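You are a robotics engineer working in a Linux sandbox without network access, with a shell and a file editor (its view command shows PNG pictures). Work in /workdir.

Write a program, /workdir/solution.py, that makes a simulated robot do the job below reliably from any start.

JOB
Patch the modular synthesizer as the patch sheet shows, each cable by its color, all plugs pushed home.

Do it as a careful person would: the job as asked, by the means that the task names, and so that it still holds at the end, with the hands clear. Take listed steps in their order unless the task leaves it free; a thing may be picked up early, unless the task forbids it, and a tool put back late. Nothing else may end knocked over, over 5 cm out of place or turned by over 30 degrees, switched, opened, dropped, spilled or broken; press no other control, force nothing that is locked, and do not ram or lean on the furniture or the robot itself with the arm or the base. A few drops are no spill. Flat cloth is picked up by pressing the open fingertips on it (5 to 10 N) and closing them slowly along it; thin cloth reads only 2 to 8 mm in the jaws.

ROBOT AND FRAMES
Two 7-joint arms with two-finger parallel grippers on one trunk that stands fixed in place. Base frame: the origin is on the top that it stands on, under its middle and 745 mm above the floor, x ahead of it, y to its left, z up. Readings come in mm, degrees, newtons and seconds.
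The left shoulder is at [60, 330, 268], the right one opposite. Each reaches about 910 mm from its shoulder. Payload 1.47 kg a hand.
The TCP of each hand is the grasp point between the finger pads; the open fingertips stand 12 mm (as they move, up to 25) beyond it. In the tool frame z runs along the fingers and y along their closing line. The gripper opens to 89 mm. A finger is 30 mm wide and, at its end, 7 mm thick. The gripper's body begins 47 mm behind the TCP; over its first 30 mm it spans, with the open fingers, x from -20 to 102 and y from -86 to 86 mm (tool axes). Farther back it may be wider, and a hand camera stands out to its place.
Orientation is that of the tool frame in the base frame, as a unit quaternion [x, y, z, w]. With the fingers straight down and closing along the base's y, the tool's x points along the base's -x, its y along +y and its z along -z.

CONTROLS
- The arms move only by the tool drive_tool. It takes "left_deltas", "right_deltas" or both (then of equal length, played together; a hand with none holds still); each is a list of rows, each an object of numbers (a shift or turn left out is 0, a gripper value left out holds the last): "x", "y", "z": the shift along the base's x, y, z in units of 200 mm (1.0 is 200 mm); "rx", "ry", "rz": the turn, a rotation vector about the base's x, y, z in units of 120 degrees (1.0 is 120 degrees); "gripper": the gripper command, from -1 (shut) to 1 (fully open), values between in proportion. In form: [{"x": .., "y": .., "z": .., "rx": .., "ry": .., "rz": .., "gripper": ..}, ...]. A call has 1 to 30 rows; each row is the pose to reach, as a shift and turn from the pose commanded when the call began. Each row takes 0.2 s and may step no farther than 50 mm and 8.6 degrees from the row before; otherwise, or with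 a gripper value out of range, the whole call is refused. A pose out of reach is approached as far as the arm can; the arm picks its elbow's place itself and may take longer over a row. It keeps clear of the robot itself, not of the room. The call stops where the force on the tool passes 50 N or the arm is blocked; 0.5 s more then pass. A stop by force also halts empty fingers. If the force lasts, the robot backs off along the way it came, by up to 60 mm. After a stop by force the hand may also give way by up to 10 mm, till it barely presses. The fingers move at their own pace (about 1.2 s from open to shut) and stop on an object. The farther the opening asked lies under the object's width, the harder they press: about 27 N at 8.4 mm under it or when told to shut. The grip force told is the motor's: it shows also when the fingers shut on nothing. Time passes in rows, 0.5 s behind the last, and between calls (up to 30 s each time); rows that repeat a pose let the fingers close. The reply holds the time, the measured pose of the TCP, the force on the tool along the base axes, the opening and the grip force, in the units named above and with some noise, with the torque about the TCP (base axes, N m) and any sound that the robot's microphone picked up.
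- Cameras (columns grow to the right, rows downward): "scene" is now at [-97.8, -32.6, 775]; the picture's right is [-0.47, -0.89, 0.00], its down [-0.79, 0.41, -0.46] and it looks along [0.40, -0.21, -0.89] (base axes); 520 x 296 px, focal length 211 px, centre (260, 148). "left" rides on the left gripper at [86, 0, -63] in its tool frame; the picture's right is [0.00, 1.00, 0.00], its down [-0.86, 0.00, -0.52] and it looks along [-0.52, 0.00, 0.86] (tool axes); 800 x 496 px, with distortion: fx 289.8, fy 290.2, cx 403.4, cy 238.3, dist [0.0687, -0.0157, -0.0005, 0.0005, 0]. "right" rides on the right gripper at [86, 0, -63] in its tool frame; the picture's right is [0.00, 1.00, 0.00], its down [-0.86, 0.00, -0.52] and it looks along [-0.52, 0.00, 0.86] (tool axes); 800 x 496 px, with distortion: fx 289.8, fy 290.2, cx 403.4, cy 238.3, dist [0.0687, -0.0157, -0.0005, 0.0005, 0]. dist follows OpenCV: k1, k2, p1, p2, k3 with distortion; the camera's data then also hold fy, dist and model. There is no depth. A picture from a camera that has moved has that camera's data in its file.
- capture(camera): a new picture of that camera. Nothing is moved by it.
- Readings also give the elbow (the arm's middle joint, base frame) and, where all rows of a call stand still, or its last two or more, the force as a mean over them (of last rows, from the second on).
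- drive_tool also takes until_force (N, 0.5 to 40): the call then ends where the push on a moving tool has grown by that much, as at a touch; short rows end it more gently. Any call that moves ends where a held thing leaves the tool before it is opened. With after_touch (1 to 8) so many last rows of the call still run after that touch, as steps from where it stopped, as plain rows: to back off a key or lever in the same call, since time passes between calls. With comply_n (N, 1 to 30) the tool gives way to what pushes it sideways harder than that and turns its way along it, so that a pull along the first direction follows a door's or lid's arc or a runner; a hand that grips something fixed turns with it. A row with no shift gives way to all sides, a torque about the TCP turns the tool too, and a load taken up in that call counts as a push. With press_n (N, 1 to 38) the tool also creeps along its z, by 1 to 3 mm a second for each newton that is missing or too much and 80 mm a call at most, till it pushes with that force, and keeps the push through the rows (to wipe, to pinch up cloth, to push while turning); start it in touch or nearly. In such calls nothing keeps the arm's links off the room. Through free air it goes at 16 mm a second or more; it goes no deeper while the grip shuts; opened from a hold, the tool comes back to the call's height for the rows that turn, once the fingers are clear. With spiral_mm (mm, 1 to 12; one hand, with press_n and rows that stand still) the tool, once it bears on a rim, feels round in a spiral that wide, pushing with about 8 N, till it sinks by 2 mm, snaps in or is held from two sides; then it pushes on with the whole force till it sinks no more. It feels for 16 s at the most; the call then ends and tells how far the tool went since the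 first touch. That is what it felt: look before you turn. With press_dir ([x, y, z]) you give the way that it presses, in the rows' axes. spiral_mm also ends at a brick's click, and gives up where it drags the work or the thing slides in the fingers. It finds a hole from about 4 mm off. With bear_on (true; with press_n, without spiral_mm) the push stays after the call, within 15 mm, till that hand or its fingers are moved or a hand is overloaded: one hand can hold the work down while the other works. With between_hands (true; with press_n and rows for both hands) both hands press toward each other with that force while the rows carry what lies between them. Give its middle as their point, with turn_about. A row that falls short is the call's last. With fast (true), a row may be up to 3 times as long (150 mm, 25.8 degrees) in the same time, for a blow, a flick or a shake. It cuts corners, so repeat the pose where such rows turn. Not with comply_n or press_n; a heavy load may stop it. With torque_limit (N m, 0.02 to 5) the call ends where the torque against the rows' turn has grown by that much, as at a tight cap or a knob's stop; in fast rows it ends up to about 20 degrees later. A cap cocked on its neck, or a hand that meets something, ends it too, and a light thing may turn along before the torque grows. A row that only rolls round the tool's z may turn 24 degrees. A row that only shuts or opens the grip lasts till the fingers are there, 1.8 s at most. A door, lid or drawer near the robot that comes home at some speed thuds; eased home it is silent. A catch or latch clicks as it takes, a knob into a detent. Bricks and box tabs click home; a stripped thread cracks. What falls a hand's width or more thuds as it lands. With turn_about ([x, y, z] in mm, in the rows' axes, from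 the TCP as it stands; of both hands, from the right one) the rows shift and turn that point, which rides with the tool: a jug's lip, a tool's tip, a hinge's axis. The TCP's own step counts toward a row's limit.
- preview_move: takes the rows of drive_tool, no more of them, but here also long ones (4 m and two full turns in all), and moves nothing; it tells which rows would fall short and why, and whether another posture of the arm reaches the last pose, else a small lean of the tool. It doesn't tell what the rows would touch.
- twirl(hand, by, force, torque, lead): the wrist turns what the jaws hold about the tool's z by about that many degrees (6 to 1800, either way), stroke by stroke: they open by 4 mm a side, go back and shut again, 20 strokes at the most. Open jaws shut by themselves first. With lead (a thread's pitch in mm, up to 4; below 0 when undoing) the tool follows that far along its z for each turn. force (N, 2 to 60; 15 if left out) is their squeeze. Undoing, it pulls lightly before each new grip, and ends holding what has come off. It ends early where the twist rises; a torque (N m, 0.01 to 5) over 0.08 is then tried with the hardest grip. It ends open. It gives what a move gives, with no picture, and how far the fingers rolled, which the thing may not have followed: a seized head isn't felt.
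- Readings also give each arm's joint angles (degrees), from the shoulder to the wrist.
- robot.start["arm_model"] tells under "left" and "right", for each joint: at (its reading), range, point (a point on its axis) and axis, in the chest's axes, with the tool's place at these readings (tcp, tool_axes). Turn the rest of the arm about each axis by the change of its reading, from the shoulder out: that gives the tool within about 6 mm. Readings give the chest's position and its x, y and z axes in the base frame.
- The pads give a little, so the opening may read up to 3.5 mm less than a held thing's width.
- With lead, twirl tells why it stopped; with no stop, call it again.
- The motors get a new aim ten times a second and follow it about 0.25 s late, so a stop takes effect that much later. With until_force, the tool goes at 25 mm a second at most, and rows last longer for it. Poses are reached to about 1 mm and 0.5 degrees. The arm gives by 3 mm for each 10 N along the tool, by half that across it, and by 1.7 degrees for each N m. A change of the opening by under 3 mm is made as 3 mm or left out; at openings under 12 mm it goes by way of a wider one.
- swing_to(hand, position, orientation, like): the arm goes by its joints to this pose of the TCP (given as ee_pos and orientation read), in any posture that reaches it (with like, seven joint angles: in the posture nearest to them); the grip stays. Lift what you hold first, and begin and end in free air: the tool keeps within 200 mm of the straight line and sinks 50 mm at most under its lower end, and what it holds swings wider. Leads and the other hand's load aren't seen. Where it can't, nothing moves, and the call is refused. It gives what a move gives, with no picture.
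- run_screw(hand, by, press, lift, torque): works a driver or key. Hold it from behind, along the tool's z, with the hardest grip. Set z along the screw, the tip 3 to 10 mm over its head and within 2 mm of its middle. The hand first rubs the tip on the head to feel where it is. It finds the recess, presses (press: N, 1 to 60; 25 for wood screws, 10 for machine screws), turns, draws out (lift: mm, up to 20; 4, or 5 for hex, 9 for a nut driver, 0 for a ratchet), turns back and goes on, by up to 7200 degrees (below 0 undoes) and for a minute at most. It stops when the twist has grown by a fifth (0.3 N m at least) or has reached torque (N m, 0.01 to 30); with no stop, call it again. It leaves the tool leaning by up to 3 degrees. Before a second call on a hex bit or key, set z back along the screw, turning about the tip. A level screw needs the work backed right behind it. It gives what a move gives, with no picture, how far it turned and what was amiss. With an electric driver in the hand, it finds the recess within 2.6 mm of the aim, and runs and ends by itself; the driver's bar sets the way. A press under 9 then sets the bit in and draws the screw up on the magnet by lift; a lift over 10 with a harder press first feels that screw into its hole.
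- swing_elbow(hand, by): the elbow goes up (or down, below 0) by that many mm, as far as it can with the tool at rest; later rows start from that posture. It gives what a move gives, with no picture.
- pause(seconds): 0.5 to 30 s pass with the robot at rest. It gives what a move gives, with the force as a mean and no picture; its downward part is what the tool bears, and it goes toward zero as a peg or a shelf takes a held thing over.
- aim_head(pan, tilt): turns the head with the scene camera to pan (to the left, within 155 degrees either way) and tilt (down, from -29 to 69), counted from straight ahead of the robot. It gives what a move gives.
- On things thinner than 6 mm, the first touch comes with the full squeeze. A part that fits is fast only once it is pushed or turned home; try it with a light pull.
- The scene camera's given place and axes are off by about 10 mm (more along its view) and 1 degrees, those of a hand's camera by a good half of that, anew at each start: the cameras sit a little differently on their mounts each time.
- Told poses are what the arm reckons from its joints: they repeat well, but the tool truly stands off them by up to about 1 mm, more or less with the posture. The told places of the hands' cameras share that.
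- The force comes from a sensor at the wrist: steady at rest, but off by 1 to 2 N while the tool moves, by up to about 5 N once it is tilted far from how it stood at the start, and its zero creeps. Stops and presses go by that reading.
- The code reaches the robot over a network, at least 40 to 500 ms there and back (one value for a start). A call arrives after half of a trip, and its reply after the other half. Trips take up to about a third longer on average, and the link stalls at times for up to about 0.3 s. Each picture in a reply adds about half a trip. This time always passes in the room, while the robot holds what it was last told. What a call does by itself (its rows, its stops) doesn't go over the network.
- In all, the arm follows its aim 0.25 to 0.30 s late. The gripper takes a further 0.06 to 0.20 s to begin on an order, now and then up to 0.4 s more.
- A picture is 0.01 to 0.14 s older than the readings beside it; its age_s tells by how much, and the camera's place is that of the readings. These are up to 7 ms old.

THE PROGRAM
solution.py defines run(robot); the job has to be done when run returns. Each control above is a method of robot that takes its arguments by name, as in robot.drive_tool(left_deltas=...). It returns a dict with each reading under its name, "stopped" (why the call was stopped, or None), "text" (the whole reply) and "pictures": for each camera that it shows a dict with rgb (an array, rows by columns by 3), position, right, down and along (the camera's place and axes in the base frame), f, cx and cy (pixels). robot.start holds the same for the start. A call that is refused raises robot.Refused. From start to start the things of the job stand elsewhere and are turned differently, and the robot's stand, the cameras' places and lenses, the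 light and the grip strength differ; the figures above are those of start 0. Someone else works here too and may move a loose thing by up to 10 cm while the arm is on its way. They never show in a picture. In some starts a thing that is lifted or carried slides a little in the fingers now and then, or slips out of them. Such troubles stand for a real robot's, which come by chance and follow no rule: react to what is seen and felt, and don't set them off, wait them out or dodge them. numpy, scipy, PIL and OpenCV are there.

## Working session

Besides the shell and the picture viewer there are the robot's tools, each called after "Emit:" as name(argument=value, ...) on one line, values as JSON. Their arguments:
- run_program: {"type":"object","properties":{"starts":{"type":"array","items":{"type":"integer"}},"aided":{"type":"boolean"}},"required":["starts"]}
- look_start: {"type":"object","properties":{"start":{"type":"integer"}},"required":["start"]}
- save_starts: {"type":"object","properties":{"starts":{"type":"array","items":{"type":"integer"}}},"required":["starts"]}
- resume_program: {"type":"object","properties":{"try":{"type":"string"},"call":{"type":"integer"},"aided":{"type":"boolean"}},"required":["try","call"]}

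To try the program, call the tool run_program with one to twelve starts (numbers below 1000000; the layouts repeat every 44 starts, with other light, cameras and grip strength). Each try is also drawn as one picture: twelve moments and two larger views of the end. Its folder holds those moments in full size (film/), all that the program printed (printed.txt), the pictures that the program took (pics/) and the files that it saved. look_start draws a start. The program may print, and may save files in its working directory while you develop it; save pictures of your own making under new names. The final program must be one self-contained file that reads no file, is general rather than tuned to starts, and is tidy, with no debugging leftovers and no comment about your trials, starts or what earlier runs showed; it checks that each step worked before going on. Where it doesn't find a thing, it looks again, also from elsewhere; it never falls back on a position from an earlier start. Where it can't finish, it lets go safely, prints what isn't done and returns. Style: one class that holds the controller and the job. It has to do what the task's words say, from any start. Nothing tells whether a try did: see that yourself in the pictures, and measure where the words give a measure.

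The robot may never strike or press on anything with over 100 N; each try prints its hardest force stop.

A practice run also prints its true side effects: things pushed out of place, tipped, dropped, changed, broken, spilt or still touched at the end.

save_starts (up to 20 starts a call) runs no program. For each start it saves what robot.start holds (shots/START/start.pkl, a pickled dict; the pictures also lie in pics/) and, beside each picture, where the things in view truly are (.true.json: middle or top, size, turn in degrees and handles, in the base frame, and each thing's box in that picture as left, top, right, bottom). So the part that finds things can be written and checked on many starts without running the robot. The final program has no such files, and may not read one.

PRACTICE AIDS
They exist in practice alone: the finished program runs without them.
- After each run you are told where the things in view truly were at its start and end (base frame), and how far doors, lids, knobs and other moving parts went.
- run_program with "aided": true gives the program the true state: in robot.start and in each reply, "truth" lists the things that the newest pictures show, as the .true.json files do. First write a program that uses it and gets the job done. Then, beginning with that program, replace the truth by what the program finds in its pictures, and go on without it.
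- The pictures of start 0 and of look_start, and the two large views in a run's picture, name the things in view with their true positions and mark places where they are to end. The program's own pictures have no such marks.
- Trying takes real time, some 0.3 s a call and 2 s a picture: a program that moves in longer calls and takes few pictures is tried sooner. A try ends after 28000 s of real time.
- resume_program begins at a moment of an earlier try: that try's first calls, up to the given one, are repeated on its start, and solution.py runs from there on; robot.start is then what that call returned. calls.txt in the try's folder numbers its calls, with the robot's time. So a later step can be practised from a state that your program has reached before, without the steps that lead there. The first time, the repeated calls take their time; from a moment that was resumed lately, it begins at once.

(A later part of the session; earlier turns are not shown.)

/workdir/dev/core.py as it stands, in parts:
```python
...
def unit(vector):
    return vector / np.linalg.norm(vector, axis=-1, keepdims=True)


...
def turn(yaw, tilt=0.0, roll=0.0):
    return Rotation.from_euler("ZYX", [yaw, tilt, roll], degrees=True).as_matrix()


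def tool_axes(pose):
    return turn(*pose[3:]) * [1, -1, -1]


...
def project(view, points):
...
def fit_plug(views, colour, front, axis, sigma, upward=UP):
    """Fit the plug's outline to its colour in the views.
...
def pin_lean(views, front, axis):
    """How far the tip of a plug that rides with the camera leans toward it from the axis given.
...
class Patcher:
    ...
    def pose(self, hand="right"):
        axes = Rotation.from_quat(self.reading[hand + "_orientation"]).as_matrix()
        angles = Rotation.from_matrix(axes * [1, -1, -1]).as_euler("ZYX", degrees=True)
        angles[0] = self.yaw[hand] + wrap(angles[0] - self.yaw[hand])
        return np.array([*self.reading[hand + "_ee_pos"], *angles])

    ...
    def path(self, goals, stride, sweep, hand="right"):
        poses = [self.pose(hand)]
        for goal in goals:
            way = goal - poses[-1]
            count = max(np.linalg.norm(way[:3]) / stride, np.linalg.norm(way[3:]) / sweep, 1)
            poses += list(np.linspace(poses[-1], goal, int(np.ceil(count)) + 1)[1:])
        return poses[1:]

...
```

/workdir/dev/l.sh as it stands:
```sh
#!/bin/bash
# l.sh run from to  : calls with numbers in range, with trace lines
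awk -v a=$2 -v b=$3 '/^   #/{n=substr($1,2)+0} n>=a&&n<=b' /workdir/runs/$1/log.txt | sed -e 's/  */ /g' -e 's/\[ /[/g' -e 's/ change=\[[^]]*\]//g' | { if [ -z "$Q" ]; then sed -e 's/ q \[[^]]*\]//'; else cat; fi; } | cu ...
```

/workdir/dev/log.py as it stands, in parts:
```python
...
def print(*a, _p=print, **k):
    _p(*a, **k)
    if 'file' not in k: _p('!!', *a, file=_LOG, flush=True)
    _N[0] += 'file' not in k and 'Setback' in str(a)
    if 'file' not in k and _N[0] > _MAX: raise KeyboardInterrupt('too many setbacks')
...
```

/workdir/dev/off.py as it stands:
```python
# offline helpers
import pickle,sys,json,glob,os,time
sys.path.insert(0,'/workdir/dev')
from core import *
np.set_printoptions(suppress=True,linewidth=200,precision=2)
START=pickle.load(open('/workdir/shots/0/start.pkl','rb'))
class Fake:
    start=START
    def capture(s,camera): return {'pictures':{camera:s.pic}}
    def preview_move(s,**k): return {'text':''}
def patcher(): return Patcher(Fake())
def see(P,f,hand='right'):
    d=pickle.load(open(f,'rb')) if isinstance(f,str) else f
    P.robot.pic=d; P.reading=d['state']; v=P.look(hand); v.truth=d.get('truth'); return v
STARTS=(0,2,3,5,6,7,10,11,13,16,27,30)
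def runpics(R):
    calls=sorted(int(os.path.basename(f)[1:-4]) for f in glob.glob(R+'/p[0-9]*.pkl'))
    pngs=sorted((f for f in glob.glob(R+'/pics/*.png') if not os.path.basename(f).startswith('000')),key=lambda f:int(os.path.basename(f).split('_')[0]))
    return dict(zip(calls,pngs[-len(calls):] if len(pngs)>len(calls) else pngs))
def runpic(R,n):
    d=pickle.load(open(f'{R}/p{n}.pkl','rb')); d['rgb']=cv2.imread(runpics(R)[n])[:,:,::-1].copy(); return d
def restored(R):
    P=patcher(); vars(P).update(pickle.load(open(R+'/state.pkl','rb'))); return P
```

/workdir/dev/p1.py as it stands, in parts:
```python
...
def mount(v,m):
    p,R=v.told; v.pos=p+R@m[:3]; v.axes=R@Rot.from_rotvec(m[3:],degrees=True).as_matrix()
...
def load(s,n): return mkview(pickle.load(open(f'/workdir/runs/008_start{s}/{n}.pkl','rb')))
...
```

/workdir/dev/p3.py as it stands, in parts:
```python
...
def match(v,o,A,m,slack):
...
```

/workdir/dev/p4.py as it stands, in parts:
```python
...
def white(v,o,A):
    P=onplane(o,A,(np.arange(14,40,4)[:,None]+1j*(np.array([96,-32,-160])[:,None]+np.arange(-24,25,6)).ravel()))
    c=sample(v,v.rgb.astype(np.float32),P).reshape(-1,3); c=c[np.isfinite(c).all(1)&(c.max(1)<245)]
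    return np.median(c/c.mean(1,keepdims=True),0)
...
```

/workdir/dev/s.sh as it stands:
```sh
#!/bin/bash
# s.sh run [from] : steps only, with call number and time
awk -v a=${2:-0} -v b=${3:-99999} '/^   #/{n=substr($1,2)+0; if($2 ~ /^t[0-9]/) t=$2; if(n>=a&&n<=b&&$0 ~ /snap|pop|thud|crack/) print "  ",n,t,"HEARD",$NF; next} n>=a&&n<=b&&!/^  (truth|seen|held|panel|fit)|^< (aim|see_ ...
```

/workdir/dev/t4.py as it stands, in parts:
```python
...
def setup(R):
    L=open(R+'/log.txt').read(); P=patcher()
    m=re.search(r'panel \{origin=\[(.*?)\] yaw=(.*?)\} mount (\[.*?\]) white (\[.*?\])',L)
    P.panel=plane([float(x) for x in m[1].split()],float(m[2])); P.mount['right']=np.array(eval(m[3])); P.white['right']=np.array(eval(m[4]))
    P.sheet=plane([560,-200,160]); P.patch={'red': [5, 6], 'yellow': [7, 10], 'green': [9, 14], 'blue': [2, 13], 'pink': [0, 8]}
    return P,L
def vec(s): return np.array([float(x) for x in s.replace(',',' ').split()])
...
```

```bash
cd /workdir && dev/l.sh 018_start7 686 792 | grep -v "PIC\|fit\|truth" | sed -e "s/{'until_force[^}]*}/U/" | cut -c1-130
```

```text
 #686 t1196 r1 [267.2 -385.2 93.3] [-1.2 29.9 -0.1] F [-0.8 -1.5 -2.2] o 9.8 
< set_pin True
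 #687 t1198 r1 [267.7 -385.1 93.4] [-1.2 29.9 -0.1] F [0.2 0.2 0.2] o 19.5 
> push_home (8)
 #688 t1199 r4 [256.3 -383.4 112.3] [-1.2 28.2 0.3] F [-0.1 0.1 0.3] o 19.5 U 
 #689 t1201 r1 [256.3 -383.1 113.2] [-1.2 28.2 0.4] F [0.3 0.8 0.3] o 6.6 
 #690 t1202 r1 [256.4 -383.2 112.3] [-1.2 28.4 0.3] F [-0.5 0.4 3.3] o 6.6 
 #691 t1203 r1 [256.7 -383.2 110.7] [-1.2 28.5 0.3] F [-0.7 0.6 5. ] o 6.6 
 #692 t1204 r1 [257.1 -383.4 109.4] [-1.2 28.6 0.3] F [-1.2 -0.1 8.1] o 6.6 
 #693 t1205 r1 [257.4 -383.4 109. ] [-1.4 28.6 0.1] F [-1.4 -0.6 11.9] o 6.6 
 #694 t1206 r1 [258.1 -383.5 108.4] [-1.1 28.7 0.2] F [-2.2 -0.7 15.7] o 6.6 
 #695 t1206 r1 [258. -384.1 107.6] [-1.3 28.5 0.2] F [-1.7 -0.3 18. ] o 6.6 
 #696 t1207 r1 [258.3 -384. 107.3] [-1.3 28.7 0.1] F [-3.8 -1.3 23.4] o 6.6 
 #697 t1208 r1 [258.5 -384.2 107. ] [-1.3 28.7 0.1] F [-3.3 -1.3 28.4] o 6.6 
 #698 t1209 r1 [258.8 -384.7 105.5] [-1.3 28.6 0.2] F [-2.7 -1.5 29.5] o 7.0 
 #699 t1210 r1 [259. -384.9 104.4] [-1.3 28.6 0.2] F [-3. -1.8 31.7] o 7.4 
 #700 t1211 r1 [259.1 -385.2 104.2] [-1.1 28.5 0.2] F [-2.9 -0.5 36.5] o 7.4 
 #701 t1212 r1 [259.1 -385.3 103.7] [-1.3 28.7 0.1] F [-4.3 0.2 42.4] o 7.4 
 #702 t1213 r1 [256.9 -385. 104.3] [-1.3 27.8 0.2] F [3.4 -1.4 9.6] o 7.4 
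 #703 t1215 r1 [257.9 -385.2 106. ] [-1.3 27.7 0.2] F [-0.1 0.4 0.1] o 19.5 
 #704 t1216 r4 [264.9 -384.5 151.8] [-1.3 28.2 -0.1] F [0.3 0. 0.3] o 19.5 
 #705 t1217 r1 [270. -382.9 149.9] [-1.3 35. 0.1] F [0.3 0.2 0.3] o 19.5 
 #707 t1218 r1 [270.4 -356.2 149.6] [-1.3 35. -0.1] F [0.4 0. 0.4] o 19.5 
 #709 t1220 r2 [270. -412.5 149.6] [-1.3 34.9 0.2] F [0.1 0.5 0.4] o 19.5 
< is_seated False
!! Setback: the plug in ENVELOPE GATE isn't home.
> release ()
 #711 t1221 r1 [270.1 -412.1 149.6] [-1.3 34.9 0.1] F [0.2 0.5 0.3] o 19.5 
 #712 t1222 r1 [270. -412.2 184.9] [-1.3 34.8 0.1] F [0. -0.2 0. ] o 19.5 
> advance (pink, None)
> push_home (8)
 #713 t1223 r1 [270. -412.3 184.8] [-1.3 34.9 0.1] F [0. 0.1 0.1] o 24.6 
 #714 t1225 r3 [278.9 -383.7 157.7] [-1.5 28.1 0.1] F [0.2 -0.2 -0.1] o 24.6 
 #715 t1227 r5 [278.6 -383. 112.8] [-1.6 28. -0.2] F [0.1 0.1 0.1] o 24.6 U 
 #716 t1229 r4 [257.3 -384. 112.9] [-1. 27.9 -0.1] F [0.1 0.3 0.2] o 24.6 U 
 #717 t1230 r1 [257.3 -384. 112.8] [-0.9 27.8 0. ] F [-0.1 0.4 0.3] o 5.9 
 #718 t1231 r1 [257.4 -384. 112.7] [-1.1 28. -0. ] F [-0.6 0.5 3.4] o 5.9 
 #719 t1232 r1 [258.3 -384.2 112.5] [-1. 28.1 -0.1] F [-1.1 0.3 8.8] o 5.9 
 #720 t1233 r1 [258.5 -383.9 111.8] [-1.1 28.1 -0.2] F [-2.3 0. 13.9] o 5.9 
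 #721 t1234 r1 [258.6 -384.1 111. ] [-1. 28. -0.1] F [-2.2 0.4 18. ] o 5.9 
 #722 t1235 r1 [258.7 -384.6 110.1] [-1. 28.1 -0.1] F [-2.6 0.2 20.9] o 5.9 
 #723 t1236 r1 [258.9 -384.9 109.6] [-1.1 28.1 -0.2] F [-2.6 -1.8 24.2] o 5.9 
 #724 t1237 r1 [259. -385. 109.5] [-1. 28.2 -0.3] F [-3.8 -0.4 28.8] o 5.9 
 #725 t1238 r1 [259.3 -385.2 107.8] [-1.1 28. -0.2] F [-3.7 -1.3 30.2] o 6.2 
 #726 t1238 r1 [259.6 -385.1 105.6] [-1.1 28.1 -0.2] F [-2.9 -1.6 30. ] o 6.6 
 #727 t1239 r1 [259.8 -385.2 103.9] [-1. 27.9 -0.3] F [-1.2 -0.4 30.5] o 7.0 
 #728 t1240 r1 [259.8 -385.3 103. ] [-1. 28. -0.1] F [-2.3 0.2 34.1] o 7.4 
 #729 t1241 r1 [260. -385.2 102.8] [-1. 28.2 -0.1] F [-3.5 0.6 39.3] o 7.4 
 #730 t1242 r1 [260.1 -385.1 102.5] [-1.1 28.2 -0.2] F [-4. -0.6 44.6] o 7.4 
 #731 t1243 r1 [258.2 -385.4 103.4] [-1. 27.2 -0.1] F [4.1 -0.8 10.9] o 7.4 
 #732 t1245 r1 [258.5 -385.1 105.3] [-0.9 27.2 0. ] F [-0.1 0.2 0. ] o 19.5 
 #733 t1247 r4 [264.8 -385. 150.1] [-0.8 27.5 0.2] F [0.4 0. 0.4] o 19.5 
 #734 t1248 r1 [270.1 -382.9 150.4] [-1.7 35.5 0.1] F [0.1 0.1 0.5] o 19.5 
 #736 t1249 r1 [270.5 -355.8 148.9] [-1.5 35. -0.5] F [0.2 0.3 0.4] o 19.5 
 #738 t1250 r2 [269.5 -412.2 150.2] [-1. 34.8 0.3] F [0. 0.2 0.1] o 19.5 
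< is_seated False
!! Setback: the plug in ENVELOPE GATE isn't home.
> release ()
 #740 t1251 r1 [269.5 -412.2 150.2] [-1. 34.8 0.2] F [0.2 0.1 0.5] o 19.5 
 #741 t1252 r1 [270.2 -412.3 185.3] [-1. 34.6 0.2] F [0.2 0.1 0.5] o 19.5 
> advance (pink, None)
> draw_out (8)
 #742 t1253 r1 [269.4 -411.7 184.7] [-0.9 34.7 0.2] F [0.1 -0.1 0.1] o 24.6 
 #743 t1255 r4 [278.8 -384. 137.7] [-1.2 28.4 0.1] F [-0.4 0.4 0.2] o 24.6 
 #744 t1257 r5 [278.9 -383.9 92.8] [-1.8 27.9 -0.2] F [0.1 0.2 0.1] o 24.6 U 
 #745 t1259 r4 [257.7 -383.5 93. ] [-1.2 27.8 -0.2] F [0. 0. 0.1] o 24.6 U 
 #746 t1260 r1 [257.6 -383.5 92.8] [-1.1 27.8 -0. ] F [-0.2 0. 0.3] o 9.8 
 #747 t1262 r8 [257.5 -383.8 122.8] [-1.1 27.7 -0.2] F [-0.3 0.4 0.2] o 9.8 
> note_empty (8)
> plug_in (8)
 #748 t1264 r3 [256.1 -403.5 156.7] [-1.5 18.3 0.2] F [0. 0.6 -0.1] o 9.8 
 #750 t1265 r1 [258.4 -393. 147. ] [-1.1 11.7 -0.2] F [-0.2 0.2 -0.7] o 9.8 
 #752 t1266 r2 [257.5 -375.3 135.4] [-1.5 24.4 0.1] F [-0.1 0.2 0. ] o 9.8 
 #754 t1268 r1 [258.1 -383.9 126.4] [-1. 29.8 0.1] F [-0.1 0.1 0.1] o 9.8 
< see_held {colour=pink front=[244.4 -382.3 93. ] axis=[-0.035, 0.002, -0.999] quality=0.8746699} raw lean 1.6 total 0.0 y -1.3
< aim [246. -383. 54.7]
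< cover (92, 42)
> rake ([246. -383. 54.7], -1.32, 0)
 #756 t1270 r3 [259. -376.2 108.8] [-1.6 27.8 0.1] F [0. 0. -0.1] o 9.8 
 #757 t1272 r7 [259.1 -376.2 102.2] [-1.2 27.9 0.1] F [-0.1 0.4 1.4] o 9.8 U STOP 7 the force on the tool changed by as much as wa
 #758 t1273 r1 [258.8 -376.3 103.1] [-1.2 27.8 0.1] F [-0.2 0.1 0.3] o 9.8 
 #759 t1276 r12 [259. -397.9 103.6] [-1.2 27.8 0.1] F [-0.2 0.8 0.4] o 9.8 U STOP 12 the force on the tool changed by as much as w
 #760 t1278 r3 [258.2 -397.5 126. ] [-1.2 27.8 0.1] F [-0.1 0.2 0. ] o 9.8 
 #761 t1279 r3 [256.5 -405. 157. ] [-1.3 18.1 -0.1] F [-0.3 0.8 -0.4] o 9.8 
 #763 t1280 r1 [259.3 -394.7 148. ] [-1.3 12.1 0.1] F [0.2 0.4 -0.1] o 9.8 
 #765 t1281 r2 [256.5 -376.5 136.4] [-1.4 23.8 -0.2] F [0. 0.1 0.2] o 9.8 
 #767 t1283 r1 [257.7 -385.1 125.9] [-1.4 30.3 0.1] F [-0.1 0.6 -0.3] o 9.8 
< see_held {colour=pink front=[243.8 -383.4 93.1] axis=[-0.044, 0.003, -0.999] quality=0.8691321} raw lean 1.2 total 0.0 y -1.3
< aim [245.2 -382.8 54.7]
< cover (87, 32)
> rake ([245.2 -382.8 54.7], -1.32, 1)
 #769 t1285 r2 [258.3 -380.4 109.1] [-1.6 27.7 -0.2] F [-0.2 0.4 0.6] o 9.8 
 #770 t1287 r7 [258. -380.2 102.3] [-1.4 27.7 -0.1] F [0. 0. 0.4] o 9.8 U STOP 7 the force on the tool changed by as much as was a
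 #771 t1288 r1 [257.8 -380.3 103.1] [-1.4 27.7 -0.1] F [0.2 0.3 0.2] o 9.8 
 #772 t1291 r10 [258.5 -398.3 103.8] [-1.4 27.7 0.3] F [0.1 2.8 0.8] o 9.8 U STOP 10 the force on the tool changed by as much as w
 #773 t1292 r3 [259. -399. 126.] [-1.3 27.7 0. ] F [-0.1 0.4 0.1] o 9.8 
 #774 t1293 r3 [256. -404.6 157. ] [-0.9 18.3 0.1] F [-0.2 0.7 -0.1] o 9.8 
 #776 t1294 r1 [258.5 -394.5 147. ] [-1.5 11.8 0.2] F [0.1 0.2 -0.1] o 9.8 
 #778 t1296 r2 [258.2 -376.6 135.7] [-1.5 24.2 -0.4] F [-0.1 0.2 0.3] o 9.8 
 #780 t1297 r1 [257.6 -385.2 126.3] [-1.4 29.7 0.1] F [0. 0.1 0.2] o 9.8 
< see_held {colour=pink front=[244. -383.5 92.7] axis=[-0.033, 0.002, -0.999] quality=0.89699584} raw lean 2.0 total 0.0 y -1.3
< aim [245.8 -382.7 54.7]
< cover (98, 25)
> rake ([245.8 -382.7 54.7], -1.32, 2)
 #782 t1299 r3 [258.1 -398.3 109.4] [-0.9 27.9 0.3] F [0.8 1.1 0.7] o 9.8 
 #783 t1301 r7 [259.8 -399.3 102.4] [-1.5 27.5 -0. ] F [0.4 0.8 0.3] o 9.8 U STOP 7 the force on the tool changed by as much as wa
 #784 t1302 r1 [259.1 -398.6 103.1] [-1.4 27.5 0.1] F [1.5 0.7 -0.4] o 9.8 
 #785 t1306 r15 [256.3 -372. 103.7] [-1.6 28.2 -0.2] F [-0.4 -0.5 0.5] o 9.8 U STOP 15 the force on the tool changed by as much as
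 #786 t1308 r3 [255.8 -371.9 126.2] [-1.6 28.2 -0.2] F [0. 0.1 0. ] o 9.8 
 #787 t1309 r3 [258.1 -364.9 157.4] [-1.2 17.9 -0.1] F [0. 0. 0.1] o 9.8 
 #789 t1310 r1 [258.1 -374.1 147.2] [-1.2 11.8 -0. ] F [-0.2 0.4 -0.2] o 9.8 
 #791 t1312 r2 [257.7 -393.3 137. ] [-1.3 23.9 -0.2] F [0.2 0.4 0.3] o 9.8 
```

```bash
cd /workdir && dev/s.sh 018_start7 590 700 | cut -c1-120 | grep -v "pick_out\|plan_st"; cat dev/v.py | head -20; python3 dev/v.py 3 1.6:250,130,560,400 018_start7 675 677 679 706 708 754; grep -n "PIC" runs/018_start7/log.txt | awk '{print $2}' | tr '\n' ' ' | tail -c 400
```

```text
600 t1066 > advance (pink, None)
607 t1074 > take (30, 30, 0, False, 3.00))
621 t1125 > plug_in (8)
629 t1130 < cover (92, 43)
629 t1130 > rake ([246. -383. 54.7], -1.32, 0)
642 t1145 < cover (78, 31)
642 t1145 > rake ([245.2 -382.8 54.7], -1.32, 1)
655 t1158 < cover (78, 30)
655 t1158 > rake ([244.7 -382.9 54.7], -1.32, 2)
668 t1174 < cover (83, 33)
668 t1174 > rake ([245.3 -382.8 54.7], -1.32, 3)
681 t1189 < cover (84, 38)
687 t1198 > push_home (8)
# python3 dev/v.py cols scale[:x0,y0,x1,y1] run n n n [run n n]
from off import *
cols=int(sys.argv[1]); a=sys.argv[2].split(':'); sc=float(a[0]); box=[int(x) for x in a[1].split(',')] if len(a)>1 else [0,0,800,496]
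ims=[]
for x in sys.argv[3:]:
    if not x.isdigit(): R='/workdir/runs/'+x; M=runpics(R); continue
    im=cv2.imread(M[int(x)])[::-1,::-1][box[1]:box[3],box[0]:box[2]]
    im=cv2.resize((255*(im/255.)**.8).astype(np.uint8),None,fx=sc,fy=sc,interpolation=cv2.INTER_AREA if sc<1 else cv2.INTER_CUBIC)
    cv2.putText(im,R.split('start')[-1]+' #'+x,(5,15),0,0.5,(0,255,255),1); ims.append(im)
while len(ims)%cols: ims.append(ims[0]*0)
cv2.imwrite('/workdir/tmp/m.png',np.vstack([np.hstack(ims[i:i+cols]) for i in range(0,len(ims),cols)]))
#591 #603 #605 #607 #612 #623 #625 #627 #629 #636 #638 #640 #642 #649 #651 #653 #655 #662 #664 #666 #668 #675 #677 #679 #681 #706 #708 #710 #735 #737 #739 #749 #751 #753 #755 #762 #764 #766 #768 #775 #777 #779 #781 #788 #790 #792 #794 #801 #803 #805 #807 #833 #835 #837 #862 #864 #866 #876 #878 #880 #882 #889 #891 #893 #895 #902 #904 #906 #908 #915 #917 #919 #921 #928 #930 #932 #934 #960 #962 #964 Traceback (most recent call last):
  File "/workdir/dev/v.py", line 7, in <module>
    im=cv2.imread(M[int(x)])[::-1,::-1][box[1]:box[3],box[0]:box[2]]
                  ~^^^^^^^^
KeyError: 754
```

```bash
cd /workdir && python3 dev/v.py 3 1.6:250,130,560,400 018_start7 623 629 681 706 708 710
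```

```text
(no output)
```

View /workdir/tmp/m.png

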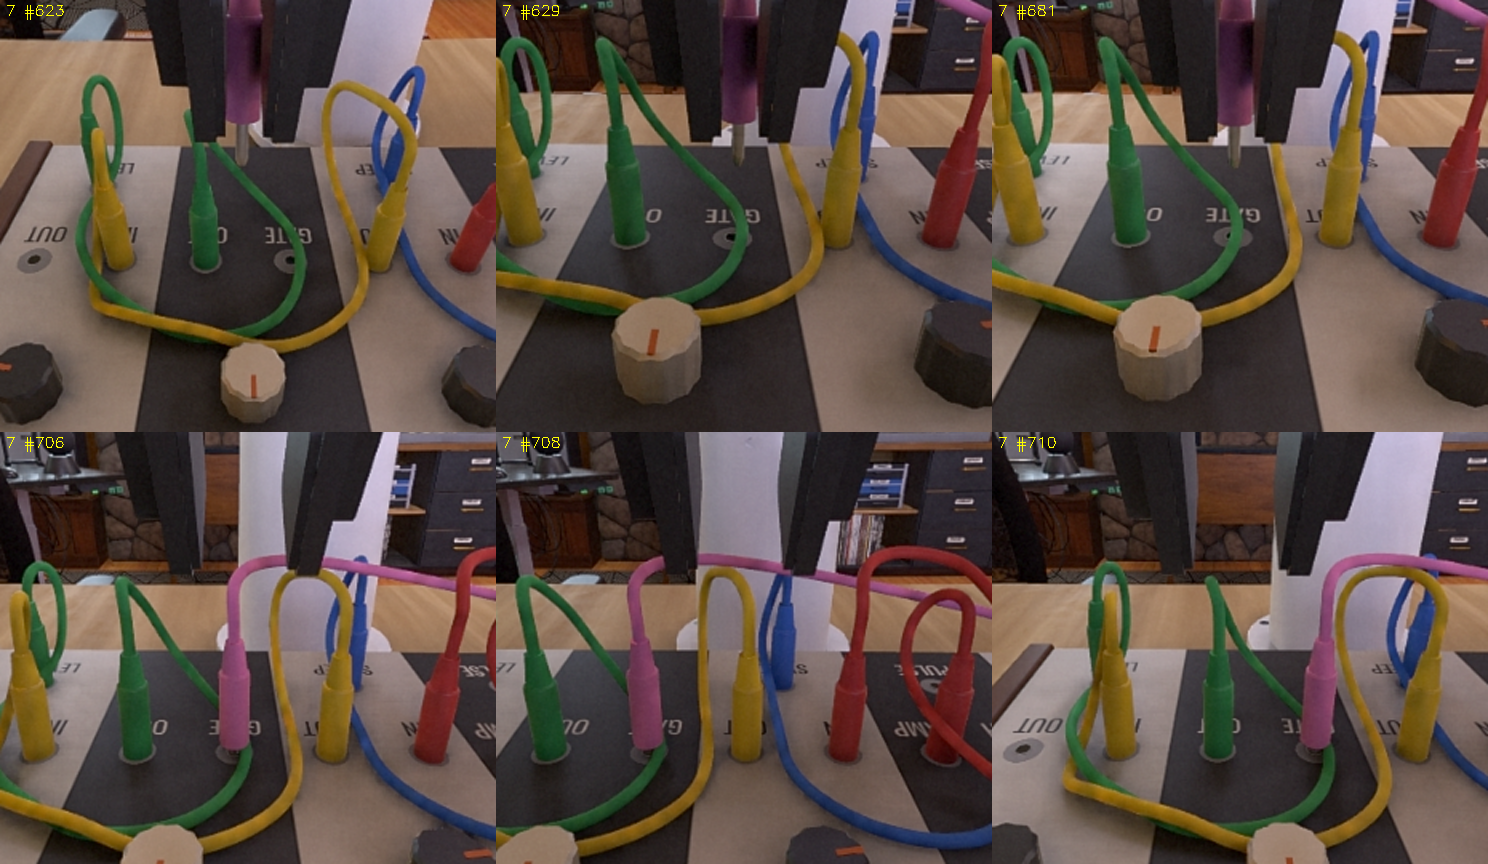

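```bash
cd /workdir && for r in runs/01[678]_*; do echo $r $(grep -E "^> (plug_in|rake)|^< cover|isn't home" $r/log.txt | sed -e 's/> plug_in (\(.*\))/|\1/' -e 's/> rake.*/R/' -e 's/< cover (0, 0)//' -e 's/< cover (.*, \(.*\))/c\1/' -e "s/.*plug in \(.*\) isn't home./[\1]/" | tr '\n' ' '); done; dev/s.sh 018_start1 670 760 | cut -c1-100 | grep -v "pick_out\|plan_st"; dev/s.sh 018_start6 835 930 | cut -c1-100 | grep -v "pick_out\|plan_st"; for r in 1 6; do grep "PIC" runs/018_start$r/log.txt | awk '{print $1}' | tail -14 | tr '\n' ' '; echo; done
```

```text
runs/016_start0 |13 |2 [WOBBLE SINE] |6 |5 |10 |7 |14 |9 c0
runs/016_start2 |13 |2 |6 |5 |10 |7 |14 |9 |0 |8
runs/016_start3 |13 |2 |6 |5 c58 R c0 |6 c0 |6 c10 |5 c33 R c31 R c27 R c39 R c38 |5 |6 |5 |6 c33 R c0 |10 |7
runs/016_start5 |13 |2 |6 |5 |10 |7 |14 |9 |0 |8 c6
runs/017_start12 |13 |2 |5 |6 |10 |7 |14 |9 c0 |0 |8
runs/017_start14 |13 |13 |13 |2 |6 c0 |5 c0 |10 |7 c49 R c7 |14 |9 c0 |0 |8 c0
runs/017_start8 |13 |13 |2 [WOBBLE SINE] |6 |5 |10 |7 c1 |14 |9 c49 R c0 |0
runs/017_start9 |13 |2 |6 c0 |5 c0 |10 |7 |14 |9 |14
runs/018_start1 |2 |13 |5 |6 c0 |10 |7 |14 |9 c0 |14 |9 c0 |0 c0 |8 [ENVELOPE GATE]
runs/018_start4 |2 |13 |5 |6 |10 |7 |14 |9 c0 |0 |8
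runs/018_start6 |2 |13 |2 |2 |13 |5 c24 R |6 c0 |10 |7 |14 |9 |9 c0 |0 |8 [ENVELOPE GATE]
runs/018_start7 |13 |2 |5 c0 |6 [FILTER IN] |10 |7 c41 R c14 R c0 |14 |9 |0 |8 c43 R c31 R c30 R c33 R c38 [ENVELOPE GATE] [ENVELOPE GATE] |8 c42 R c32 R c25 R c43 R c44 [ENVELOPE GATE] [ENVELOPE GATE] |8 c46 R c43 R c45 R c51 R c47 [ENVELOPE GATE]
671 t1184 > plug_in (8)
686 t1214 > push_home (8)
706 t1233 < is_seated False
706 t1233 !! Setback: the plug in ENVELOPE GATE isn't home.
708 t1234 > advance (pink, None)
708 t1234 > push_home (8)
 719 t1248 HEARD snap
730 t1257 < is_seated True
730 t1257 > advance (pink, None)
730 t1257 > push_home (0)
 739 t1269 HEARD snap
747 t1276 < is_seated True
754 t1286 !! All cables are patched and pushed home.
836 t1704 > plug_in (8)
850 t1722 > push_home (8)
871 t1746 < is_seated False
871 t1746 !! Setback: the plug in ENVELOPE GATE isn't home.
873 t1749 > advance (pink, None)
873 t1749 > push_home (8)
 885 t1766 HEARD snap
900 t1782 < is_seated True
900 t1782 > advance (pink, None)
900 t1782 > push_home (0)
 916 t1806 HEARD snap
924 t1815 < is_seated True
#657 #662 #673 #675 #677 #679 #702 #704 #706 #730 #747 #750 #752 #754 
#838 #840 #842 #844 #867 #869 #871 #896 #898 #900 #924 #927 #929 #931 
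```

```bash
cd /workdir && (dev/l.sh 018_start1 684 724; echo; dev/l.sh 018_start6 848 890;echo) | grep -v "PIC\|fit\|truth" | sed -e "s/{'until_force[^}]*}/U/" -e 's/ t[0-9]* r[0-9]*//' | cut -c1-100; python3 dev/v.py 3 1.5:250,130,560,400 018_start1 679 702 704 018_start6 844 867 869
```

```text
 #684 [265.6 -379.3 86.2] [-4.3 30. -1. ] F [3.9 -4.6 6.6] o 9.6 
 #685 [265.5 -379.1 86.1] [-4.3 30.1 -1.3] F [2.6 -9. 6.7] o 9.6 
< set_pin True
 #686 [265.5 -379.3 86.2] [-4.2 30.1 -1.1] F [0.7 0.2 0.3] o 19.5 
> push_home (8)
 #687 [251.1 -376. 109.3] [-1.1 28.2 0.4] F [0. -0.2 0. ] o 19.5 U 
 #688 [251.1 -376.8 109.5] [-1.2 28.1 -0.1] F [0.1 -4. 0.2] o 7.8 
 #689 [251.2 -377.2 109.5] [-1.1 28.1 0.2] F [0. -2. 5.2] o 7.8 
 #690 [252.1 -377.7 109.4] [-1.1 28.2 0.2] F [-1. -1.5 10.5] o 7.8 
 #691 [252.5 -377.9 109.3] [-1. 28.2 0.1] F [-1.7 -1.8 17.6] o 7.8 
 #692 [253.4 -378.2 109. ] [-1. 28.2 0.1] F [-2.4 -2.4 20.7] o 7.8 
 #693 [253.9 -378.3 108.8] [-1.2 28.4 0.1] F [-3.2 -2.2 25.9] o 7.8 
 #694 [254.1 -378.7 108.5] [-1. 28.2 0.1] F [-3.3 -0.7 31.1] o 7.8 
 #695 [254.3 -378.8 108.2] [-1.2 28.2 0.1] F [-3.9 -0.6 36.9] o 7.8 
 #696 [254.3 -378.9 108.1] [-1.2 28.2 0.1] F [-4.7 -0.3 40.1] o 7.8 
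 #697 [254.4 -378.9 107.8] [-1.2 28.2 -0.1] F [-5.4 -0.4 45.1] o 7.8 
 #698 [251.7 -378.3 107.8] [-1.2 27.5 0.1] F [2.6 -1. 12.1] o 7.8 
 #699 [251.9 -378.6 107.9] [-1.1 27.7 -0. ] F [0.5 0. 0.1] o 18.3 
 #700 [259.2 -378. 155.6] [-1. 28. 0.2] F [0.5 0. 0.1] o 18.3 
 #701 [267.6 -380.3 148.8] [-1. 35.2 0.3] F [0.6 -0.2 0.1] o 18.3 
 #703 [266.8 -350.8 148.7] [-0.9 35.3 -0.3] F [0.7 -0.2 0. ] o 18.3 
 #705 [267.9 -406.6 150.2] [-0.7 34.6 0.2] F [0.4 -0.1 0.4] o 18.3 
< is_seated False
!! Setback: the plug in ENVELOPE GATE isn't home.
> release ()
 #707 [267.9 -406.7 150.2] [-0.8 34.6 0.1] F [0.3 -0.1 0.3] o 18.3 
 #708 [267. -406.4 184.6] [-0.7 34.4 0.2] F [-0.2 0.1 0. ] o 18.3 
> advance (pink, None)
> push_home (8)
 #709 [267.9 -406.7 184.2] [-0.8 34.6 0.1] F [0.2 -0.2 -0.1] o 24.5 
 #710 [276.4 -380.6 158. ] [-0.9 28. 0.1] F [0.3 -0.3 0.4] o 24.5 
 #711 [275.6 -379.7 111.9] [-0.9 28.1 0.1] F [0.5 0. 0.3] o 24.5 U 
 #712 [254.4 -379.2 112.7] [-0.8 28. 0. ] F [0.2 -0.1 -0.2] o 24.5 U 
 #713 [254.5 -379.2 112.6] [-1. 28.1 -0.3] F [0.5 -0.2 -0.1] o 5.9 
 #714 [254.8 -379.3 112.5] [-1. 28.2 -0.3] F [-0.7 0. 6.3] o 5.9 
 #715 [255. -379.4 112.6] [-1.1 28.4 -0.3] F [-1. -0.4 11.5] o 5.9 
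 #716 [256.4 -379.2 112.4] [-1.1 28.2 -0.3] F [-0.8 0.4 16.9] o 5.9 
 #717 [257. -379.8 111.8] [-1.1 28.2 -0.3] F [-1.1 0.6 21.6] o 5.9 
 #718 [257.3 -380.1 111.6] [-1.1 28.4 -0.3] F [-1.8 0.8 25.1] o 5.9 
 #719 [256.9 -379.1 107.7] [-1. 28.2 -0.4] F [-1.3 0.8 19.6] o 5.9 snap
 #720 [257. -379.3 107.6] [-1.1 28.4 -0.3] F [-3. 1.8 26.2] o 5.9 
 #721 [257. -379.1 106.6] [-1. 28.4 -0.4] F [-1.8 0.9 29.2] o 5.9 
 #722 [257. -379.5 105. ] [-1. 28.4 -0.4] F [-1.8 1.1 29.6] o 6.5 
 #723 [257.4 -379.3 103.7] [-1.1 28.2 -0.5] F [-0.7 -0.2 30.1] o 6.8 
 #724 [257.2 -379.3 101.4] [-1.1 28.2 -0.5] F [-0.8 0.5 30.3] o 7.1 

 #848 [275.6 -381.9 91.6] [-0.7 33.9 0.2] F [0.6 4.5 -0.4] o 9.6 
 #849 [275.6 -381.7 91.6] [-0.3 33.9 0.1] F [0.3 2.1 -0.3] o 9.6 
< set_pin True
 #850 [275.6 -381.7 91.6] [-0.3 33.9 0.1] F [0.3 1.3 -0.2] o 19.6 
> push_home (8)
 #851 [262.8 -380.3 113.1] [-0.7 28. 0.1] F [0.2 1. -0.2] o 19.6 U 
 #852 [263. -380.2 113. ] [-0.7 28. 0.1] F [0.3 1.3 -0.3] o 7.2 
 #853 [263.3 -380.3 112.6] [-0.7 28.2 -0.1] F [-1. 1.4 4.7] o 7.2 
 #854 [263.8 -380.1 111.5] [-0.7 28.2 -0.1] F [-1.2 1.5 5.4] o 7.2 
 #855 [263.8 -380.4 110.6] [-0.9 28.1 -0.1] F [-1.4 0.5 9. ] o 7.2 
 #856 [264. -380.4 110.5] [-0.9 28.2 -0.1] F [-2.8 0.6 14.2] o 7.2 
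 #857 [264.5 -380.2 110.5] [-0.9 28.2 -0.1] F [-3.5 -0.3 20.2] o 7.2 
 #858 [265. -380.1 110.2] [-0.9 28.4 -0.1] F [-4.7 -0.1 25.7] o 7.2 
 #859 [265.5 -380.3 108.8] [-0.9 28.1 -0.1] F [-3.1 0.4 27.7] o 7.6 
 #860 [265.5 -380.4 108.5] [-0.8 28.1 -0.2] F [-3.3 0.1 30.2] o 7.6 
 #861 [265.7 -380.4 107.8] [-0.8 28.1 -0.2] F [-3.3 -0.6 35.1] o 7.6 
 #862 [266.5 -380.5 107.2] [-0.9 28.3 -0.3] F [-4.7 -1.5 41.3] o 7.6 
 #863 [262.1 -380.3 106.9] [-0.8 27.7 -0.2] F [2. 0. 8.2] o 7.6 
 #864 [261.9 -380.3 106.9] [-0.8 27.7 -0.2] F [0.2 1.4 -0.3] o 19.2 
 #865 [271.3 -379.7 155.1] [-0.7 27.9 -0.1] F [0.2 1.5 -0.1] o 19.2 
 #866 [276.7 -380.3 149.9] [-0.5 34.7 0.2] F [0.1 1.5 -0.2] o 19.2 
 #868 [277. -352.4 150.1] [-0.7 35.3 -0.2] F [0.4 1.4 -0.4] o 19.2 
 #870 [276.5 -409.4 149.5] [-1. 35. -0.1] F [0.1 1.2 -0.2] o 19.2 
< is_seated False
!! Setback: the plug in ENVELOPE GATE isn't home.
> release ()
 #872 [276.3 -409. 149.5] [-0.8 34.8 -0. ] F [0.3 1.4 -0.3] o 19.2 
 #873 [276.7 -409.3 184.8] [-0.8 34.6 -0. ] F [0.1 1.2 -0.2] o 19.2 
> advance (pink, None)
> push_home (8)
 #874 [276.7 -409.4 184.5] [-0.9 34.8 -0.2] F [0.2 1.2 -0.2] o 24.4 
 #875 [286.1 -380.3 158.3] [-0.4 28.2 0.4] F [0.2 1.5 -0.2] o 24.4 
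 #876 [285. -380.5 112.2] [-0.8 28.1 -0.4] F [0. 1.6 0.1] o 24.4 U 
 #877 [262.9 -380.4 112.2] [-1.1 27.8 -0. ] F [0.2 1.1 -0.1] o 24.4 U 
 #878 [263.3 -380.4 112.3] [-1. 27.8 0.1] F [0.3 1.3 0. ] o 6.0 
 #879 [263.3 -380.3 112.3] [-1. 27.9 0.1] F [-0.6 1.5 2.9] o 6.0 
 #880 [264.4 -380.5 112.1] [-1.1 27.9 -0. ] F [-0.7 1.1 8. ] o 6.0 
 #881 [264.9 -380.3 111.7] [-1.1 27.9 -0. ] F [-0.9 -0.1 12.9] o 6.0 
 #882 [265.3 -380.7 110.7] [-1.1 27.9 -0. ] F [-1.8 1.3 17.8] o 6.0 
 #883 [265.8 -380.4 110.2] [-1.1 28.1 -0.2] F [-3.6 -0.1 21.9] o 6.0 
 #884 [265.4 -380.7 108.6] [-1.1 27.9 -0.2] F [-2.9 0.4 20.1] o 6.0 
 #885 [264.9 -380.6 106.5] [-1.1 27.9 -0. ] F [-2.6 0.7 21.7] o 6.0 snap
 #886 [265.3 -380.5 105.8] [-1.1 28.1 -0.2] F [-4.4 -1.5 27.2] o 6.4 
 #887 [265.8 -380.5 104.8] [-1.1 28. -0.2] F [-2.2 0. 28.2] o 6.4 
 #888 [266.4 -380.7 102.7] [-1.1 28. -0.2] F [-1.9 0.1 28.6] o 6.8 
 #889 [266.1 -380.9 101.6] [-1. 27.9 -0.1] F [-0.6 0.8 29.1] o 7.2 
 #890 [266.2 -380.7 100.2] [-1.1 28. -0.2] F [-1.9 -1.2 31.4] o 7.2 
```

View /workdir/tmp/m.png

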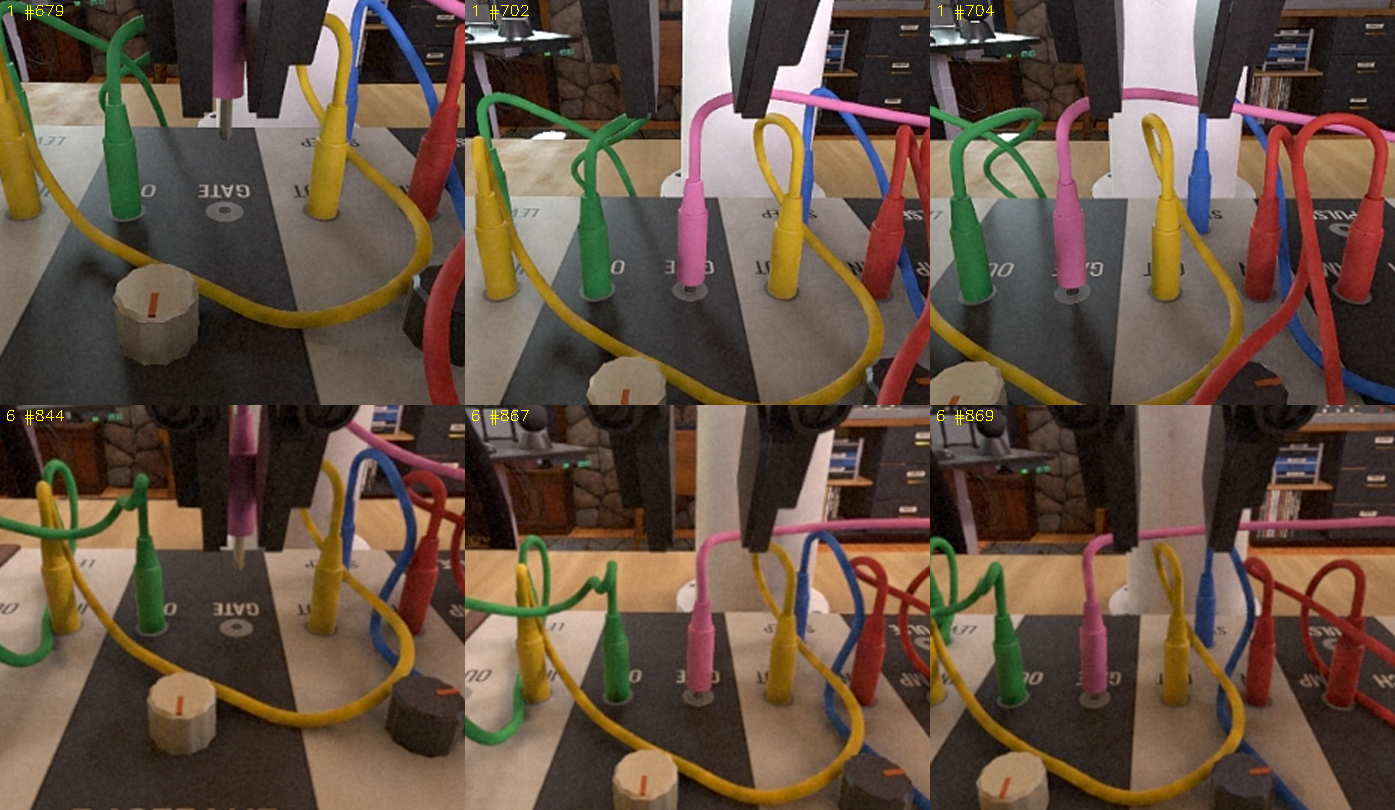

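```bash
cd /workdir/dev && cat > t7.py <<'EOF'
# collect in-hand pictures with truth -> tmp/held4.pkl (runs with four views)
from t4 import *
import ast
out=[]
for R in sorted(glob.glob('/workdir/runs/01[8-9]_*')+glob.glob('/workdir/runs/02*')):
    if not os.path.exists(R+'/log.txt'): continue
    try: P,L=setup(R)
    except Exception: continue
    L=L.split('\n'); M=runpics(R); pics=[]
    for i,l in enumerate(L):
        m=re.match(r'   #(\d+) PIC',l)
        if m: pics.append(int(m[1]))
        if l.startswith('> take'): g=l[l.rfind('(')+1:][:2]
        if l.startswith('> draw_out'): g='dr'
        if l.startswith('< see_held') and L[i+1].startswith('  truth'):
            fr=vec(re.search(r'front=\[(.*?)\]',l)[1]); ax=vec(re.search(r'axis=\[(.*?)\]',l)[1]); c=re.search(r'colour=(\w+)',l)[1]
            raw,total=map(float,re.search(r'raw lean (\S+) total (\S+)',l).groups())
            T=[t for t in ast.literal_eval(L[i+1][8:]) if np.linalg.norm(np.array(t[0])-fr)<25]
            if not T: continue
            ds=[]
            for n in pics[-4:]:
                d=pickle.load(open(f'{R}/p{n}.pkl','rb')); d['rgb']=cv2.imread(M[n])[:,:,::-1].copy(); ds.append(d)
            v=see(P,ds[-1]); pose=P.pose(); A=tool_axes(pose); a=A@turn(0,-total)@(unit(ax)@A)
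            p=fit_plug([v],c,fr+19*(a-unit(ax)),a,[5,2,0.3,1,0.5],upward=A[:,0])
            if p.quality>0.35: fr=p.front
            out.append(dict(R=R[-11:].strip('/'),n=pics[-1],g=g,colour=c,front=fr,axis=a,q=p.quality,raw=raw,lean=T[0][2]-{'30':0,'40':10,'48':18,'dr':0}[g],ds=ds,mount=P.mount['right'],white=P.white['right']))
pickle.dump(out,open('/workdir/tmp/held4.pkl','wb')); print(len(out))
EOF
python3 t7.py && cat > t12.py <<'EOF'
from off import *
H=pickle.load(open('/workdir/tmp/held4.pkl','rb')); P=patcher()
tiles=[]; res=[]
for h in H:
    P.mount['right']=h['mount']; P.white['right']=h['white']; vs=[see(P,d) for d in h['ds']]
    r=pin_lean(vs,h['front'],h['axis']); tl=h['lean']; res.append((tl,r))
    if abs(r-tl)>3.8:
        c=project(vs[-1],h['front']+10*h['axis']).astype(int)
        t=np.vstack([cv2.resize(v.rgb[c[1]-28:c[1]+32,c[0]-20:c[0]+20].astype(np.uint8),None,fx=4,fy=4,interpolation=cv2.INTER_CUBIC) for v in vs])
        t=np.ascontiguousarray(t); cv2.putText(t,f'{tl} {r:.0f}',(3,15),0,0.5,(255,0,0),1); tiles.append(t); print(h['R'],h['n'],h['g'],tl,round(r,1))
import itertools
for tl,g in itertools.groupby(sorted(res),key=lambda r:r[0]): print(tl,' '.join(f'{r[1]:.0f}' for r in g))
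if tiles: cv2.imwrite('/workdir/tmp/m.png',np.hstack(tiles[:9])[:,:,::-1])
EOF
python3 t12.py
```

```text
64
018_start4 54 30 1 -3.0
018_start4 175 30 1 -10.0
018_start4 419 30 4 -0.6
018_start4 457 48 0 16.4
018_start4 576 40 2 -4.4
018_start6 92 30 1 15.2
018_start6 119 30 21 -5.8
018_start6 260 40 1 7.0
018_start7 882 dr 0 9.9
0 -0 2 3 3 4 4 10 16
1 -10 -3 -0 0 0 0 0 0 0 0 1 1 1 1 1 2 2 2 2 2 2 2 2 2 3 3 3 3 3 3 3 3 4 4 7 15
2 -4 0 0 1 1 1 2 2 2
3 0 0 3 3 3 6
4 -1 4
5 6
20 21
21 -6
```

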